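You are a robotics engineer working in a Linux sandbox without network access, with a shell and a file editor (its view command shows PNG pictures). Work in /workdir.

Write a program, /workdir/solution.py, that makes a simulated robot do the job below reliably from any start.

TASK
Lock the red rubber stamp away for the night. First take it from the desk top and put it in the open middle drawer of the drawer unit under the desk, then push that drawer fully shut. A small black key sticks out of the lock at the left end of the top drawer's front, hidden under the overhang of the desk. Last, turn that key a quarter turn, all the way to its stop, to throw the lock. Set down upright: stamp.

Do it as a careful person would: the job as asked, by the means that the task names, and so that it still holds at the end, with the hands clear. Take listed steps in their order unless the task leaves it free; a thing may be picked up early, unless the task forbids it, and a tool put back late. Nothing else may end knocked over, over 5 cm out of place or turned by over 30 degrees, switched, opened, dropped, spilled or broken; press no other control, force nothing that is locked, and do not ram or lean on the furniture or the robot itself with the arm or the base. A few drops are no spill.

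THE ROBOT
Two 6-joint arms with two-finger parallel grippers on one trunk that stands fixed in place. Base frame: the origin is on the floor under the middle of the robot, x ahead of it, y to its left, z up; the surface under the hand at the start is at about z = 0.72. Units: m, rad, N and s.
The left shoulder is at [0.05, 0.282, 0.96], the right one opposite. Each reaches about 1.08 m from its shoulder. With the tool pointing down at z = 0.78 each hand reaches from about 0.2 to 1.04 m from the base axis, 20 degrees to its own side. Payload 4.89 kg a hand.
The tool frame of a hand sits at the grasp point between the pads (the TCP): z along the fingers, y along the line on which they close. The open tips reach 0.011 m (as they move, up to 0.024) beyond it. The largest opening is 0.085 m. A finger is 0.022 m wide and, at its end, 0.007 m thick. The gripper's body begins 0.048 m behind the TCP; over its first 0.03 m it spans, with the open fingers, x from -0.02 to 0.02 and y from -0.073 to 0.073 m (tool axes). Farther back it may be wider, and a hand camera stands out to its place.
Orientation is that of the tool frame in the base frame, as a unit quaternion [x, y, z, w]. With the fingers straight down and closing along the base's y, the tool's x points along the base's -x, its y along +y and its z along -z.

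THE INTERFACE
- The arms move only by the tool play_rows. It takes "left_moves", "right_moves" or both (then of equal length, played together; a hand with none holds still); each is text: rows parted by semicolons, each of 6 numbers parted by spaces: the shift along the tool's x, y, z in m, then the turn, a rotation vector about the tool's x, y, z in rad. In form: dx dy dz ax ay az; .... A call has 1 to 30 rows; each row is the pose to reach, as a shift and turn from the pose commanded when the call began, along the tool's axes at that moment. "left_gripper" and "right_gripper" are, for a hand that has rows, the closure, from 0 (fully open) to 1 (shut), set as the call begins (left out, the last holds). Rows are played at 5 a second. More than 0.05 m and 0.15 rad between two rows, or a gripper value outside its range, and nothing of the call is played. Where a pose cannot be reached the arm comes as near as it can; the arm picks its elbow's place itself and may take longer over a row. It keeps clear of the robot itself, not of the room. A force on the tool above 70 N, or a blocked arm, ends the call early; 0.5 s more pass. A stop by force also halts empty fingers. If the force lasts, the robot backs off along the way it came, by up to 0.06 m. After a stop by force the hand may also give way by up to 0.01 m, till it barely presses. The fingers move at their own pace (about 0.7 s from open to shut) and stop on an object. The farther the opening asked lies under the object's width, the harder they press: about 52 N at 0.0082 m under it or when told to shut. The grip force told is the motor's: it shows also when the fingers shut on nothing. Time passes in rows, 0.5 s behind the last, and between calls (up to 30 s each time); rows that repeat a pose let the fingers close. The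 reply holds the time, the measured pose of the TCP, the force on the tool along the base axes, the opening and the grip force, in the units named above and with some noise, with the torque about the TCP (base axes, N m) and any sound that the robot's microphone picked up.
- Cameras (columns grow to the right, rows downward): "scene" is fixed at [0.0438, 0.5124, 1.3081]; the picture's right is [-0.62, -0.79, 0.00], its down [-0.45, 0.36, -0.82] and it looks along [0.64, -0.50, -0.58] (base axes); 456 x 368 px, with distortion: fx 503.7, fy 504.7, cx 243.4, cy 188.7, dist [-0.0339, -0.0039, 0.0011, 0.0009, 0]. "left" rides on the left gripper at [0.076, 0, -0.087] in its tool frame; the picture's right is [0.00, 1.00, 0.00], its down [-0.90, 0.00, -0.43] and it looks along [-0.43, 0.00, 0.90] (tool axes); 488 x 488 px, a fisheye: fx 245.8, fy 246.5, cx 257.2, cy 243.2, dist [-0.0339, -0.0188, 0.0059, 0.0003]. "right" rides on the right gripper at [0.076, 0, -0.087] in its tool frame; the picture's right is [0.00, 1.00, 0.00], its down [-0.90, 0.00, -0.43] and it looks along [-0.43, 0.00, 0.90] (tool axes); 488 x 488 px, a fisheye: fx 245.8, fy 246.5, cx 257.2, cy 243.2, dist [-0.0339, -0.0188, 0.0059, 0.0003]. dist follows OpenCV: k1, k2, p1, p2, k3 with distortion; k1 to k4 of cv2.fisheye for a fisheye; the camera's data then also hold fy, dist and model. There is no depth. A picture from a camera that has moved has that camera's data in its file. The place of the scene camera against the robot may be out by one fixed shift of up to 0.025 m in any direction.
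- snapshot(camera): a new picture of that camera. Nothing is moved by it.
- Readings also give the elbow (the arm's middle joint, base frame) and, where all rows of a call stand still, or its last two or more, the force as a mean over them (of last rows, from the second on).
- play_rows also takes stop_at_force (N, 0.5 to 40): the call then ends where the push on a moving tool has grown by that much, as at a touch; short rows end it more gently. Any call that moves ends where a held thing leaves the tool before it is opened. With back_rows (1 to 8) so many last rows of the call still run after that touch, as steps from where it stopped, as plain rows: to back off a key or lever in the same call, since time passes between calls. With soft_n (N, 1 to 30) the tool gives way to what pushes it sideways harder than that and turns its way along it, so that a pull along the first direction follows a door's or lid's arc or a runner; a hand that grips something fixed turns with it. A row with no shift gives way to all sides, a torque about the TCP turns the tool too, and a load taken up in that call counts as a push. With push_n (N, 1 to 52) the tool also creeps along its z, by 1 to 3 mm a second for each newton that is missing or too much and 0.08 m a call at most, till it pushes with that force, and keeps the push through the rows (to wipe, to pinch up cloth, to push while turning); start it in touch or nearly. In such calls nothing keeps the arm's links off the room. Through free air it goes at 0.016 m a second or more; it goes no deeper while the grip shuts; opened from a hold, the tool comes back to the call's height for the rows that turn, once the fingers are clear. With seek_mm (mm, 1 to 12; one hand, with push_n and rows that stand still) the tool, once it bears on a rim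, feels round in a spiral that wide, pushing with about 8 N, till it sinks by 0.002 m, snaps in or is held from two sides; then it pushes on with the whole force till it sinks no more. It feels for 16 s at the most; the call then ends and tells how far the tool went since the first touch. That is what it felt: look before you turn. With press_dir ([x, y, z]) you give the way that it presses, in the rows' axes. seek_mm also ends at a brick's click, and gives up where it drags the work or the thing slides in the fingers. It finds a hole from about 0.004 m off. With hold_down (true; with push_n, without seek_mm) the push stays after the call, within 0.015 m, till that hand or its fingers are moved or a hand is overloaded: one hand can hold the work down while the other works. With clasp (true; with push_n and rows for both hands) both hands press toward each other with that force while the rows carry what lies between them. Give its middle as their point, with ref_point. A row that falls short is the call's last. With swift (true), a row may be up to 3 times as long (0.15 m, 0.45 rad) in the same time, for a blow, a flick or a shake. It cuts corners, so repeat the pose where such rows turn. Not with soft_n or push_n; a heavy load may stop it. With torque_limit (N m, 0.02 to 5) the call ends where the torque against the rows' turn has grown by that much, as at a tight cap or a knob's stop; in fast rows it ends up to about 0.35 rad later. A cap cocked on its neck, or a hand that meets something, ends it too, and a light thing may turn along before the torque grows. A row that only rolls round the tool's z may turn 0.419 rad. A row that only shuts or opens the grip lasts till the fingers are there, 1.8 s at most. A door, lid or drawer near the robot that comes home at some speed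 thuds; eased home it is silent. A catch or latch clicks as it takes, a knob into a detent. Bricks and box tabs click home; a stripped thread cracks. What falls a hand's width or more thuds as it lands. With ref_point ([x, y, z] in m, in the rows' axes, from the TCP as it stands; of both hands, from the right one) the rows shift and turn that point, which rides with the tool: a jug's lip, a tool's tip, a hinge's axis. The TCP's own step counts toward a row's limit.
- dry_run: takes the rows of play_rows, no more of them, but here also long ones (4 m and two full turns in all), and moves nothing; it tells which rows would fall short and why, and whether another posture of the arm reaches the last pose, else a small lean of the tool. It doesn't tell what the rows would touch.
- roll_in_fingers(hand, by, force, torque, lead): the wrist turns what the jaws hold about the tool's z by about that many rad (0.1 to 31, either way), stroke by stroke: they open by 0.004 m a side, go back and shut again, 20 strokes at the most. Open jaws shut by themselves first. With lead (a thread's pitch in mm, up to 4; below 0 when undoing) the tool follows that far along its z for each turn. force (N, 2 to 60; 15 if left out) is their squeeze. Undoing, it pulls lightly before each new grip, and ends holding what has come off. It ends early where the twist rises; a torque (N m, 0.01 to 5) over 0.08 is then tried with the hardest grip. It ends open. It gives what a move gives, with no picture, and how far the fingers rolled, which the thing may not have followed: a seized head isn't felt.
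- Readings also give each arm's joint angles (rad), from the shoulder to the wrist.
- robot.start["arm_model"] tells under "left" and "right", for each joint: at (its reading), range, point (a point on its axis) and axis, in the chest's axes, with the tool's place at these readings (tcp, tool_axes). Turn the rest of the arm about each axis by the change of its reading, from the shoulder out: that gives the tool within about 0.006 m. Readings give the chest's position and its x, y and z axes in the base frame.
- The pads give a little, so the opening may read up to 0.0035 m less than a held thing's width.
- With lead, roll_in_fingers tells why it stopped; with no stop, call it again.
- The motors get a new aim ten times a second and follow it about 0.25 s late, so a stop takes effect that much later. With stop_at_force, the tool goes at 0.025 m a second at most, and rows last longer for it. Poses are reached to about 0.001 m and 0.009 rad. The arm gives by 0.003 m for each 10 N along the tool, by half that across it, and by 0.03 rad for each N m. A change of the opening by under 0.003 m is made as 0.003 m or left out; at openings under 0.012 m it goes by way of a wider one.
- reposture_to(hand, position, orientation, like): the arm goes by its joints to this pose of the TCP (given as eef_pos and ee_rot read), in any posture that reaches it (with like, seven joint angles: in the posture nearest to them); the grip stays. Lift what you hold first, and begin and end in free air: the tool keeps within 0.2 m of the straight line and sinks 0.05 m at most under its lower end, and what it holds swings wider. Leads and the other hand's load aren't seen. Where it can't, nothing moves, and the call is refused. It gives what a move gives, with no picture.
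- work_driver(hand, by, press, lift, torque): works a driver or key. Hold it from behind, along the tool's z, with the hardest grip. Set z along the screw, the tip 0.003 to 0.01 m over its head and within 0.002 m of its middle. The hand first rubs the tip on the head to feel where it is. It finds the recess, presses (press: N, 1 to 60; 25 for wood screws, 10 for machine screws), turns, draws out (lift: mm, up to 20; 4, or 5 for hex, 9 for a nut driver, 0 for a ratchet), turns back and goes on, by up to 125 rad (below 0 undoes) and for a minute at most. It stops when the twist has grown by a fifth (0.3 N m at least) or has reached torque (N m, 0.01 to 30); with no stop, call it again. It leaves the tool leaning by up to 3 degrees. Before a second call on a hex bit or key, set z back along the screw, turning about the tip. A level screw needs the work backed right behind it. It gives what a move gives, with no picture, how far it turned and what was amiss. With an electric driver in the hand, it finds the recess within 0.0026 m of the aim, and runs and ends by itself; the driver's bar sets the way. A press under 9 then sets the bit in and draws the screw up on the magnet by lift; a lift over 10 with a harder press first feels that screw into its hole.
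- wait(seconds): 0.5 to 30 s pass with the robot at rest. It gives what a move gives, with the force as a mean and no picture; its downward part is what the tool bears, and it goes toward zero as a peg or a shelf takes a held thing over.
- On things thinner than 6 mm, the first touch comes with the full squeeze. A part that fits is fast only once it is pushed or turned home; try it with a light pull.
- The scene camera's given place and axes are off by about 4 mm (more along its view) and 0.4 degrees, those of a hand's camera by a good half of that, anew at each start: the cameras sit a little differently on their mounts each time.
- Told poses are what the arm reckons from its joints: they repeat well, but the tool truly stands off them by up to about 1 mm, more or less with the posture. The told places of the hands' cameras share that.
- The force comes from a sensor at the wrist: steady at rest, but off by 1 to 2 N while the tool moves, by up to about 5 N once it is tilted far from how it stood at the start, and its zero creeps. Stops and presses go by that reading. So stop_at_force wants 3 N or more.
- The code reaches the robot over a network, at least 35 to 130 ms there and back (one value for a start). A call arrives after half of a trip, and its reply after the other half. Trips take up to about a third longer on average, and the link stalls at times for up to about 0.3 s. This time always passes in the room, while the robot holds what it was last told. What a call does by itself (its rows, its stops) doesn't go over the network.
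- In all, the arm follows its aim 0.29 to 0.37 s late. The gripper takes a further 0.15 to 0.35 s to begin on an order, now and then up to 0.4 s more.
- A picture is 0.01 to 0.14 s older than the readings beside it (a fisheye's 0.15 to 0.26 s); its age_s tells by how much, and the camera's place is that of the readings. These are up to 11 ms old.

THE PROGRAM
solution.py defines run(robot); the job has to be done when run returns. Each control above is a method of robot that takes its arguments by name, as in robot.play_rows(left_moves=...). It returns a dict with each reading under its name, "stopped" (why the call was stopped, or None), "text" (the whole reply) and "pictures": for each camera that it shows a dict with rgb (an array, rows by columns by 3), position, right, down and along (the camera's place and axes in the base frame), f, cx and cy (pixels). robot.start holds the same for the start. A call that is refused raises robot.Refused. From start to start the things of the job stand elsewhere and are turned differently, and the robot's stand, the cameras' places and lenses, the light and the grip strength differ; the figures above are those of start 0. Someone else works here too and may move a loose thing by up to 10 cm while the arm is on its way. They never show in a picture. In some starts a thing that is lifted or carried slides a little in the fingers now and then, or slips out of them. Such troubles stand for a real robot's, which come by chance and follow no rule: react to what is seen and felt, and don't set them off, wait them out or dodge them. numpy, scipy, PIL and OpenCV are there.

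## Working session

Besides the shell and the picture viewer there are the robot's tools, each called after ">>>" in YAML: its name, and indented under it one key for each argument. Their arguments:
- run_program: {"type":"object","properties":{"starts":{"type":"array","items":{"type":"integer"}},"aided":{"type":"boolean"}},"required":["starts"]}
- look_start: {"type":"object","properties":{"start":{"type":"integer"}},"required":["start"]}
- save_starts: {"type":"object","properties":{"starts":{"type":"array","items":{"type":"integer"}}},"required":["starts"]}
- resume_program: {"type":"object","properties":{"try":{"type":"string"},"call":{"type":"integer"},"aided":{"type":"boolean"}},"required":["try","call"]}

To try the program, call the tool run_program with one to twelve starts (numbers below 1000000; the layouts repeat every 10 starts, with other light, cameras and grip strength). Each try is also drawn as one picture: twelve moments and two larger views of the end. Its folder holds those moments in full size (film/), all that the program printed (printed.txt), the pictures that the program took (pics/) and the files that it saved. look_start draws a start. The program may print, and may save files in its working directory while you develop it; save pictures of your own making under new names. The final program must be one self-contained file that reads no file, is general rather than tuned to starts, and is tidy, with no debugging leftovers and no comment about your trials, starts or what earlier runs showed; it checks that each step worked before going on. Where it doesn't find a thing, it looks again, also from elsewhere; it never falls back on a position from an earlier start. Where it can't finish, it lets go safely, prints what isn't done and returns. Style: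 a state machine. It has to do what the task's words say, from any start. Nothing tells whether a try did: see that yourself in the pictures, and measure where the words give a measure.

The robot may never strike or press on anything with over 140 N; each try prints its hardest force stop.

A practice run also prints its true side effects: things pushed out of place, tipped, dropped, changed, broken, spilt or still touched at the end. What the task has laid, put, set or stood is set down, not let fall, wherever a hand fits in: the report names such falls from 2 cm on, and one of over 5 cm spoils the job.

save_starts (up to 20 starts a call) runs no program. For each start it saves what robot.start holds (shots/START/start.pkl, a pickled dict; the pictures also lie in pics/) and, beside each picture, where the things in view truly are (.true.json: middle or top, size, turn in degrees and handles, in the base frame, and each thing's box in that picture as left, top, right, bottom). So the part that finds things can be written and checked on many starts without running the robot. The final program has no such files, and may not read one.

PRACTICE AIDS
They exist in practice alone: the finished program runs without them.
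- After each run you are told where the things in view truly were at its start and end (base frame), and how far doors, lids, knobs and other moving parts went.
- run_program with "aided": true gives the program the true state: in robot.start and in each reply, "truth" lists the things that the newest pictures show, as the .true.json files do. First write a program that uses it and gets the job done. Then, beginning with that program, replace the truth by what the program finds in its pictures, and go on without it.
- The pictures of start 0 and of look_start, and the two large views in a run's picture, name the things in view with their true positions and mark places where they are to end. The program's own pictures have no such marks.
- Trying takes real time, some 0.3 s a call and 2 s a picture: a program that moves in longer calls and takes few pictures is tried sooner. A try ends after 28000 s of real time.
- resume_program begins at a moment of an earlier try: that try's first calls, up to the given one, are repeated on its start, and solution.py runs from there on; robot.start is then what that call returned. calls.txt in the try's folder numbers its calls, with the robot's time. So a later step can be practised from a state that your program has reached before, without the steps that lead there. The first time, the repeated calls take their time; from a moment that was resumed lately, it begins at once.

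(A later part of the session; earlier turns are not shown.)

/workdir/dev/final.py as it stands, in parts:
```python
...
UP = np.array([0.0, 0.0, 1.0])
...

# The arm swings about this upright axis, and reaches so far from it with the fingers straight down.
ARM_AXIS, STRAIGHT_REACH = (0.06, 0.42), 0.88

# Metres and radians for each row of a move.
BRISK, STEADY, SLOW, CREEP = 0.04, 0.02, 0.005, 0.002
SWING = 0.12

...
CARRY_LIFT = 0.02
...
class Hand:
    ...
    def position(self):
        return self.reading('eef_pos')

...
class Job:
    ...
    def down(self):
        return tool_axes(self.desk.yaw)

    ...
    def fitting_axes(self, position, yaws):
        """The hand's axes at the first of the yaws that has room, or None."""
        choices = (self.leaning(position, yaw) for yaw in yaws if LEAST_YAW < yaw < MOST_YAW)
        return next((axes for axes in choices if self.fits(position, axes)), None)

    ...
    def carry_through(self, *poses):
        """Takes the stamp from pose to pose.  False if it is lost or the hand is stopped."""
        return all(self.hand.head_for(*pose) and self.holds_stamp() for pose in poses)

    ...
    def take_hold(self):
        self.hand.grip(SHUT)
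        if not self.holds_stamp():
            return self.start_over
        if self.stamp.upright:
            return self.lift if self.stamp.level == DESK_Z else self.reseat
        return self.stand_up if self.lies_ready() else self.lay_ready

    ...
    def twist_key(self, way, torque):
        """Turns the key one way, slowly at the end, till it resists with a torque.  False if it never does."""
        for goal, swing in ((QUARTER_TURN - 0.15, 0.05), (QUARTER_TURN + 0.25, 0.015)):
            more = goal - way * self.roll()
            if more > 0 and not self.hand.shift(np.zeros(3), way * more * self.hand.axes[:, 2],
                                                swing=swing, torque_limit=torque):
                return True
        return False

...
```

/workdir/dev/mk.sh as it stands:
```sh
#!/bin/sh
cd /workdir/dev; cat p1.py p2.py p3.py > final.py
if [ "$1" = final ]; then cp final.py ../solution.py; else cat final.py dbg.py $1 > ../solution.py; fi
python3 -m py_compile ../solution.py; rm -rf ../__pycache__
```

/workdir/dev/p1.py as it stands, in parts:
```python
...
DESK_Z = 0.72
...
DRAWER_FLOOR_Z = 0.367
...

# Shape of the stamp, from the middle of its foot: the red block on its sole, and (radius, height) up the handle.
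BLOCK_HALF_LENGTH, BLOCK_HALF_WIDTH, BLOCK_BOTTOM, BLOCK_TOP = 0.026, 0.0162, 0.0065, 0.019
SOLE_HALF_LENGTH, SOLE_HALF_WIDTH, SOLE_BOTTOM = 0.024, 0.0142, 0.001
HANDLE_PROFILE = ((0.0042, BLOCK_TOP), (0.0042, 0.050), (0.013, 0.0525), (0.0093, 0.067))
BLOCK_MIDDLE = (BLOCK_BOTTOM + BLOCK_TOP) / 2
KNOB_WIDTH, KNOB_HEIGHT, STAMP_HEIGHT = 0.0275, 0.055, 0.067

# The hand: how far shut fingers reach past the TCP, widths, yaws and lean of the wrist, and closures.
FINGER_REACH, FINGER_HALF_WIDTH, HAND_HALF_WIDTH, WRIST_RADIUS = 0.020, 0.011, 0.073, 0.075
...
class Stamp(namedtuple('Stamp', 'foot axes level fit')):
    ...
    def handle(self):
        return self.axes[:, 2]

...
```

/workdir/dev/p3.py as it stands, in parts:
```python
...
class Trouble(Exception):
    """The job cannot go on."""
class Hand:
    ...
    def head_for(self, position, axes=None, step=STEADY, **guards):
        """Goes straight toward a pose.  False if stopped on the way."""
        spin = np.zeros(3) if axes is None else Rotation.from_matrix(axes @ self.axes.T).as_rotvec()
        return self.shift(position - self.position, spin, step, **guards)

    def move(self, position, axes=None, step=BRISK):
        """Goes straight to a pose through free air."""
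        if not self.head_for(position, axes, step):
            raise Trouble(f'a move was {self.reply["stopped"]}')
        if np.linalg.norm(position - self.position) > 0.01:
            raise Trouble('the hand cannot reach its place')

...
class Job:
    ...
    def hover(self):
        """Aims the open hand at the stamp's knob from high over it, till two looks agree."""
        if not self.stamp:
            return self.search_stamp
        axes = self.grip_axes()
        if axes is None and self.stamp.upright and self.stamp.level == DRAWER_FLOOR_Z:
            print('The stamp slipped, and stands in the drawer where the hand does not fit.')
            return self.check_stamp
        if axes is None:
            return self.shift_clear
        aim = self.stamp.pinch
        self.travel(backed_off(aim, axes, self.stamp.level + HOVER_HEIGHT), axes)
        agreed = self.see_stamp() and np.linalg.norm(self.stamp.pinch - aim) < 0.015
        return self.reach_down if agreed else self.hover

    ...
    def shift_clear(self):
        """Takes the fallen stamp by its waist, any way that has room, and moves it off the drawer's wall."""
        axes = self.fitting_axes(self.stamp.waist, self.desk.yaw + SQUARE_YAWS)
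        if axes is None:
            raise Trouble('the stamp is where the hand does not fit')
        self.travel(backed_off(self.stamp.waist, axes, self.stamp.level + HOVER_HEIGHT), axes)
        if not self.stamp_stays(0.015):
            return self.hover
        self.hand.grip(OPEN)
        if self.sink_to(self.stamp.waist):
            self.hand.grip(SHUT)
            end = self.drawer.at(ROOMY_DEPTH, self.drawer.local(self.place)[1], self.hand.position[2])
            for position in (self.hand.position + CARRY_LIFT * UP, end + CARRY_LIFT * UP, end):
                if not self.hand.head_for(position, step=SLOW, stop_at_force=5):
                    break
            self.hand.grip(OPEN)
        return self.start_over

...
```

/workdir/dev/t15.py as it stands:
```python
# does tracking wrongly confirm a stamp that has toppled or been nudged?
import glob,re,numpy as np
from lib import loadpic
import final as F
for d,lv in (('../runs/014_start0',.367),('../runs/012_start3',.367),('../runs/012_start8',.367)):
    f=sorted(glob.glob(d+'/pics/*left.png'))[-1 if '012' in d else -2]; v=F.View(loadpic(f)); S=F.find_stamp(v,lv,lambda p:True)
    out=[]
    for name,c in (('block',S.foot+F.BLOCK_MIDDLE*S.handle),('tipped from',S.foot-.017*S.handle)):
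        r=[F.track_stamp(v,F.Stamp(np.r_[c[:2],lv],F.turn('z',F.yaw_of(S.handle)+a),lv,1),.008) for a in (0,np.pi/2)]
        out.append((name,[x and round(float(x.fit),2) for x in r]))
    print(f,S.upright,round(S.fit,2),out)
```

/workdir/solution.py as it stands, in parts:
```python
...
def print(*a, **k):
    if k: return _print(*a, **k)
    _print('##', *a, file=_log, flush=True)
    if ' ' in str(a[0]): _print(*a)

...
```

```bash
cd /workdir/dev && python3 - <<'EOF'
def sub(path, *pairs):
    s=open(path).read()
    for a,b in pairs:
        assert s.count(a)==1,(a,s.count(a))
        s=s.replace(a,b)
    open(path,'w').write(s)
sub('p3.py',
('''        """Goes straight to a pose through free air."""
        if not self.head_for(position, axes, step):
            raise Trouble(f'a move was {self.reply["stopped"]}')
''','''        """Goes straight to a pose through free air.  Coming clear of a loose thing only makes it pause."""
        if not self.head_for(position, axes, step) and 'left the tool' in self.reply['stopped']:
            self.head_for(position, axes, step)
        if self.reply['stopped']:
            raise Trouble(f'a move was {self.reply["stopped"]}')
'''),
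('''        if axes is None and self.stamp.upright and self.stamp.level == DRAWER_FLOOR_Z:
            print('The stamp slipped, and stands in the drawer where the hand does not fit.')
            return self.check_stamp
        if axes is None:
            return self.shift_clear
''','''        if axes is None and self.stamp.level == DESK_Z:
            raise Trouble('the stamp is out of reach')
        if axes is None:
            print("The stamp has slipped, and come to rest by the drawer's wall.")
            return self.check_stamp if self.stamp.upright else self.shift_clear
'''),
("raise Trouble('the stamp is where the hand does not fit')","raise Trouble('the stamp lies where the hand does not fit')"),
)
sub('p1.py',
("HANDLE_PROFILE = ((0.0042, BLOCK_TOP), (0.0042, 0.050), (0.013, 0.0525), (0.0093, 0.067))\nBLOCK_MIDDLE = (BLOCK_BOTTOM + BLOCK_TOP) / 2\nKNOB_WIDTH, KNOB_HEIGHT, STAMP_HEIGHT = 0.0275, 0.055, 0.067\n",
 "BLOCK_MIDDLE = (BLOCK_BOTTOM + BLOCK_TOP) / 2\nKNOB_WIDTH, KNOB_HEIGHT, STAMP_HEIGHT = 0.0275, 0.055, 0.067\nHANDLE_PROFILE = ((0.0042, BLOCK_TOP), (0.0042, 0.050), (0.013, 0.0525), (0.0093, STAMP_HEIGHT))\n"),
("# Shape of the stamp, from the middle of its foot: the red block on its sole, and (radius, height) up the handle.",
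 "# The stamp, from the middle of its foot: the red block on its sole, and (radius, height) up the handle."),
)
EOF
./mk.sh final; python3 - <<'EOF'
import ast,re,collections
s=open('/workdir/solution.py').read(); t=ast.parse(s)
words=collections.Counter(re.findall(r'[A-Za-z_]\w*',s))
names=set()
for n in ast.walk(t):
    if isinstance(n,(ast.FunctionDef,ast.ClassDef)): names.add(n.name)
    if isinstance(n,ast.Name) and isinstance(n.ctx,ast.Store): names.add(n.id)
print('once:',[n for n in names if words[n]==1])
print([(i+1,len(l)) for i,l in enumerate(s.split('\n')) if len(l)>110], len(s.split('\n')))
EOF
sed -n '/# -------- getting to the stamp/,/# -------- the drawer/p' /workdir/solution.py
```

```text
once: []
[(593, 111), (600, 112), (670, 112), (695, 113), (703, 112), (780, 117), (805, 114), (926, 111)] 959
    # -------- getting to the stamp

    @property
    def down(self):
        return tool_axes(self.desk.yaw)

    def leaning(self, position, yaw):
        """The hand's axes at a yaw: fingers down, but leaning where the place is far off or under the desk."""
        far = np.linalg.norm(position[:2] - ARM_AXIS) - STRAIGHT_REACH
        under = self.desk.local(position)[0] + WRIST_RADIUS if position[2] < DESK_Z else 0.0
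        lean = max(0.0, np.arctan2(far, 0.18), np.arctan2(under, 0.28))
        return tool_axes(self.desk.yaw, lean) @ self.down.T @ tool_axes(yaw)

    def route(self, position, axes):
        """The poses that lead to a pose: round the desk's edge, and through the middle of the wrist's range."""
        level, hand, way = level_under(self.hand.position), self.hand, []
        if level != level_under(position):
            clear = max(hand.position[2], level + HOVER_HEIGHT)
            way = [(backed_off(hand.position, hand.axes, clear), hand.axes),
                   (self.desk.at(-EDGE_BERTH, 0.0, level + LOOKOUT_HEIGHT), self.down),
                   (self.desk.at(-EDGE_BERTH, 0.0, position[2]), self.down)]
        elif abs(yaw_of(-axes[:, 0]) - yaw_of(-hand.axes[:, 0])) > 2.5:
            way = [(hand.position, self.leaning(hand.position, self.desk.yaw))]
        return way + [(position, axes)]

    def travel(self, position, axes):
        """Takes the empty hand to a pose high over the desk or the drawer's floor."""
        self.hand.rise_to(level_under(self.hand.position) + HOVER_HEIGHT)
        for pose in self.route(position, axes):
            self.hand.move(*pose)

    def see_stamp(self, view=None):
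        """Looks for the stamp on the level under the hand."""
        level = level_under(self.hand.position)

        def allowed(point):
            x, y, _ = self.desk.local(point)
            if level == DESK_Z:
                return 0.0 < x < DESK_DEPTH and -0.25 < y < 0.7
            return self.drawer.local(point)[0] > 0.0 and x < DESK_OVERHANG and abs(y) < DRAWER_HALF_WIDTH

        self.stamp = find_stamp(view or self.hand.look(), level, allowed)
        return self.stamp

    def look_round(self, level):
        """Looks for the stamp on a level from one place after another."""
        for x, y in LOOKOUTS[level]:
            position = self.desk.at(x, y, level + LOOKOUT_HEIGHT)
            self.travel(position, self.leaning(position, self.desk.yaw))
            if self.see_stamp():
                return True
        return False

    def search_stamp(self):
        here = level_under(self.hand.position)
        if any(self.look_round(level) for level in sorted(LOOKOUTS, key=lambda level: level != here)):
            return self.hover
        raise Trouble('the stamp is not to be seen')

    def lies_ready(self):
        """Whether the fallen stamp lies so that the hand has room to stand it up."""
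        x, y, _ = self.desk.local(self.stamp.pinch)
        return (self.stamp.level == DESK_Z and np.hypot(x - RIGHTING_PLACE[0], y - RIGHTING_PLACE[1]) < 0.06
                and abs(yaw_of(self.stamp.handle @ self.desk.axes) - RIGHTING_YAW) < 0.4)

    def fits(self, position, axes):
        """Whether the hand keeps clear of the drawer's walls and leans no more than it can grip at."""
        x, y, z = self.drawer.local(position + HAND_OUTLINE @ axes.T).T
        inside = (x > DRAWER_FRONT_THICKNESS) & (abs(y) < DRAWER_HALF_WIDTH)
        return np.all(inside | (z > DRAWER_FRONT_Z)) and axes[2, 2] < -np.cos(MOST_LEAN)

    def fitting_axes(self, position, yaws):
        """The hand's axes at the first of the yaws that has room, or None."""
        choices = (self.leaning(position, yaw) for yaw in yaws if LEAST_YAW < yaw < MOST_YAW)
        return next((axes for axes in choices if self.fits(position, axes)), None)

    def grip_axes(self):
        """The hand's axes for taking the stamp by its knob, or None if there is no room."""
        along = yaw_of(self.stamp.handle)
        if self.stamp.upright:
            return self.fitting_axes(self.stamp.pinch, self.desk.yaw + SQUARE_YAWS)
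        if self.lies_ready():
            return tool_axes(along, -QUARTER_TURN / 2)
        in_line = sorted(along + np.pi * np.arange(-1, 2), key=abs)
        return self.fitting_axes(self.stamp.pinch, [yaw + skew for skew in (0.0, 0.4, -0.4) for yaw in in_line])

    def stamp_stays(self, reach):
        """Whether the stamp shows where it is expected.  If not, it is looked for in the whole picture."""
        view = self.hand.look()
        tracked = track_stamp(view, self.stamp, reach)
        self.stamp = tracked or self.see_stamp(view)
        return tracked is not None

    def hover(self):
        """Aims the open hand at the stamp's knob from high over it, till two looks agree."""
        if not self.stamp:
            return self.search_stamp
        axes = self.grip_axes()
        if axes is None and self.stamp.level == DESK_Z:
            raise Trouble('the stamp is out of reach')
        if axes is None:
            print("The stamp has slipped, and come to rest by the drawer's wall.")
            return self.check_stamp if self.stamp.upright else self.shift_clear
        aim = self.stamp.pinch
        self.travel(backed_off(aim, axes, self.stamp.level + HOVER_HEIGHT), axes)
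        agreed = self.see_stamp() and np.linalg.norm(self.stamp.pinch - aim) < 0.015
        return self.reach_down if agreed else self.hover

    def sink_to(self, position):
        """Lowers the open fingers.  At a fallen stamp, which may lie on or by something, they may stop short."""
        if self.hand.head_for(position, step=SLOW, stop_at_force=5):
            return True
        short = self.hand.position[2] - position[2]
        self.hand.shift(0.002 * UP)
        return not self.stamp.upright and short < 0.022

    def reach_down(self):
        """Brings the fingers down round the knob in two stages, with a look after each that shows the stamp."""
        stages = ((self.stamp.level + CLEAR_HEIGHT, True), (self.stamp.pinch[2], self.stamp.upright))
        for z, in_view in stages:
            arrived = self.sink_to(backed_off(self.stamp.pinch, self.hand.axes, z))
            if not arrived or (in_view and not self.stamp_stays(0.005)):
                return self.hover
        return self.take_hold

    # -------- handling the stamp

    def holds_stamp(self):
        return self.hand.holds(KNOB_WIDTH, 0.004)

    def carry_through(self, *poses):
        """Takes the stamp from pose to pose.  False if it is lost or the hand is stopped."""
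        return all(self.hand.head_for(*pose) and self.holds_stamp() for pose in poses)

    def put_down(self):
        """Lowers what the fingers hold till it is borne, and opens them.  False if they turn out empty."""
        if self.hand.loaded:
            self.hand.head_for(np.r_[self.hand.position[:2], DRAWER_FLOOR_Z], step=CREEP, stop_at_force=4)
        if not self.hand.loaded:
            return False
        self.hand.grip(OFF_STAMP)
        return True

    def start_over(self):
        """Puts the stamp down if it is still held, draws the hand off and looks how it rests."""
        opened = self.put_down()
        self.hand.rise_to(level_under(self.hand.position) + HOVER_HEIGHT)
        if not opened:
            self.hand.grip(OFF_STAMP)
        self.see_stamp()
        return self.hover

    def take_hold(self):
        self.hand.grip(SHUT)
        if not self.holds_stamp():
            return self.start_over
        if self.stamp.upright:
            return self.lift if self.stamp.level == DESK_Z else self.reseat
        return self.stand_up if self.lies_ready() else self.lay_ready

    def shift_clear(self):
        """Takes the fallen stamp by its waist, any way that has room, and moves it off the drawer's wall."""
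        axes = self.fitting_axes(self.stamp.waist, self.desk.yaw + SQUARE_YAWS)
        if axes is None:
            raise Trouble('the stamp lies where the hand does not fit')
        self.travel(backed_off(self.stamp.waist, axes, self.stamp.level + HOVER_HEIGHT), axes)
        if not self.stamp_stays(0.015):
            return self.hover
        self.hand.grip(OPEN)
        if self.sink_to(self.stamp.waist):
            self.hand.grip(SHUT)
            end = self.drawer.at(ROOMY_DEPTH, self.drawer.local(self.place)[1], self.hand.position[2])
            for position in (self.hand.position + CARRY_LIFT * UP, end + CARRY_LIFT * UP, end):
                if not self.hand.head_for(position, step=SLOW, stop_at_force=5):
                    break
            self.hand.grip(OPEN)
        return self.start_over

    def lay_ready(self):
        """Lays the fallen stamp where the hand has room to stand it up."""
        spin = turn('z', RIGHTING_YAW - yaw_of(self.stamp.handle @ self.desk.axes))
        end = self.desk.at(*RIGHTING_PLACE, DESK_Z + GRIP_HEIGHT)
        if self.carry_through((self.hand.position + CARRY_LIFT * UP, None)):
            self.carry_through(*self.route(end, spin @ self.hand.axes))
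        return self.start_over

    def stand_up(self):
        """Lifts the fallen stamp and swings the hand through a right angle."""
        raised = self.hand.position + 0.05 * UP
        self.carry_through((raised, None), (raised, tool_axes(yaw_of(self.stamp.handle), QUARTER_TURN / 2)))
        return self.start_over

    def reseat(self):
        """Lifts a stamp that has slipped into the drawer, to set it down properly."""
        return self.set_down if self.carry_through((self.hand.position + CARRY_LIFT * UP, None)) else self.start_over

    def block_in_view(self):
        """Where the block of the held stamp shows in the hand's picture."""
        view = self.hand.look()
        return Patch(view, self.hand.position - (GRIP_HEIGHT - BLOCK_MIDDLE) * UP, 0.05).cut(view.red)

    def lift(self):
        """Takes the stamp along the desk to its edge.  It is gripped anew if it slides or the hand leans."""
        gripped = self.block_in_view()
        lifted = self.hand.position + CARRY_LIFT * UP
        for position in (lifted, self.desk.at(0.08, self.desk.local(self.place)[1], lifted[2])):
            if not self.carry_through((position, None)) or overlap(self.block_in_view(), gripped) < 0.6:
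                return self.start_over
        return self.carry if self.hand.axes[2, 2] < -np.cos(0.04) else self.start_over

    def carry(self):
        """Takes the stamp out over the drawer and down to just above its floor."""
        heights = (self.hand.position[2] - DRAWER_FLOOR_Z, GRIP_HEIGHT + 0.04)
        arrived = self.carry_through(*((self.place + height * UP, None) for height in heights))
        return self.set_down if arrived else self.start_over

    def set_down(self):
        if not self.put_down():
            return self.start_over
        self.stamp = self.stamp._replace(foot=np.r_[self.hand.position[:2], DRAWER_FLOOR_Z], level=DRAWER_FLOOR_Z)
        return self.check_stamp

    def check_stamp(self):
        """Sees that the stamp stands in the drawer."""
        self.hand.rise_to(DRAWER_FLOOR_Z + HOVER_HEIGHT)
        seen = self.stamp_stays(0.008) or self.stamp or self.look_round(DRAWER_FLOOR_Z)
        if not (seen and self.stamp.upright):
            return self.hover
        self.to_do.pop(0)
        return self.face_drawer

    # -------- the drawer
```

```bash
cd /workdir/dev && python3 - <<'EOF'
def sub(path, *pairs):
    s=open(path).read()
    for a,b in pairs:
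        assert s.count(a)==1,(a,s.count(a))
        s=s.replace(a,b)
    open(path,'w').write(s)
sub('p1.py',
('''# The arm swings about this upright axis, and reaches so far from it with the fingers straight down.
ARM_AXIS, STRAIGHT_REACH = (0.06, 0.42), 0.88
''','''# The arm swings about this upright axis, and reaches so far from it with the fingers straight down.
ARM_AXIS, STRAIGHT_REACH = (0.06, 0.42), 0.88

# A leaning hand gains reach by the first lever, and keeps its wrist off the desk's edge by the second.
REACH_LEVER, EDGE_LEVER = 0.18, 0.28
'''))
sub('p3.py',
("np.arctan2(far, 0.18), np.arctan2(under, 0.28)","np.arctan2(far, REACH_LEVER), np.arctan2(under, EDGE_LEVER)"),
('''"""The hand's axes at a yaw: fingers down, but leaning where the place is far off or under the desk."""''',
 '''"""The hand's axes at a yaw: fingers down, but leaning for a place far off or under the desk."""'''),
('''"""The poses that lead to a pose: round the desk's edge, and through the middle of the wrist's range."""''',
 '''"""The poses that lead to a pose: round the desk's edge, and by the middle of the wrist's range."""'''),
('''        return self.fitting_axes(self.stamp.pinch, [yaw + skew for skew in (0.0, 0.4, -0.4) for yaw in in_line])
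''','''        yaws = [yaw + skew for skew in (0.0, 0.4, -0.4) for yaw in in_line]
        return self.fitting_axes(self.stamp.pinch, yaws)
'''),
('''"""Lowers the open fingers.  At a fallen stamp, which may lie on or by something, they may stop short."""''',
 '''"""Lowers the open fingers.  They may stop short at a fallen stamp, which can lie on something."""'''),
('''"""Brings the fingers down round the knob in two stages, with a look after each that shows the stamp."""''',
 '''"""Brings the fingers down round the knob in two stages, with a look wherever the stamp shows."""'''),
('''        return self.set_down if self.carry_through((self.hand.position + CARRY_LIFT * UP, None)) else self.start_over
''','''        return self.set_down if self.raise_stamp() else self.start_over
'''),
('''        if self.carry_through((self.hand.position + CARRY_LIFT * UP, None)):
''','''        if self.raise_stamp():
'''),
('''    def put_down(self):
''','''    def raise_stamp(self):
        return self.carry_through((self.hand.position + CARRY_LIFT * UP, None))

    def put_down(self):
'''),
('''        self.stamp = self.stamp._replace(foot=np.r_[self.hand.position[:2], DRAWER_FLOOR_Z], level=DRAWER_FLOOR_Z)
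''','''        foot = np.r_[self.hand.position[:2], DRAWER_FLOOR_Z]
        self.stamp = self.stamp._replace(foot=foot, level=DRAWER_FLOOR_Z)
'''),
('''"""Turns the key one way, slowly at the end, till it resists with a torque.  False if it never does."""''',
 '''"""Turns the key one way, slowly at the end, till it resists with a torque.  False if it won't."""'''),
('''    def take_hold(self):
''','''    def take_hold(self):
        """Shuts the fingers on the knob.  What comes next depends on how and where the stamp rests."""
'''),
)
EOF
./mk.sh final; awk 'length>110{print FILENAME": "FNR": "length}' ../solution.py; python3 t15.py; grep -nE 'open\(|truth|DEV|pickle|json' ../solution.py; cmp final.py ../solution.py && md5sum ../solution.py
```

```text
../runs/014_start0/pics/127_left.png False 0.93 [('block', [None, None]), ('tipped from', [None, None])]
../runs/012_start3/pics/048_left.png False 0.64 [('block', [None, None]), ('tipped from', [None, None])]
../runs/012_start8/pics/034_left.png False 0.92 [('block', [None, None]), ('tipped from', [None, None])]
29a42708a2d05ee172627558d1e0678b  ../solution.py
```

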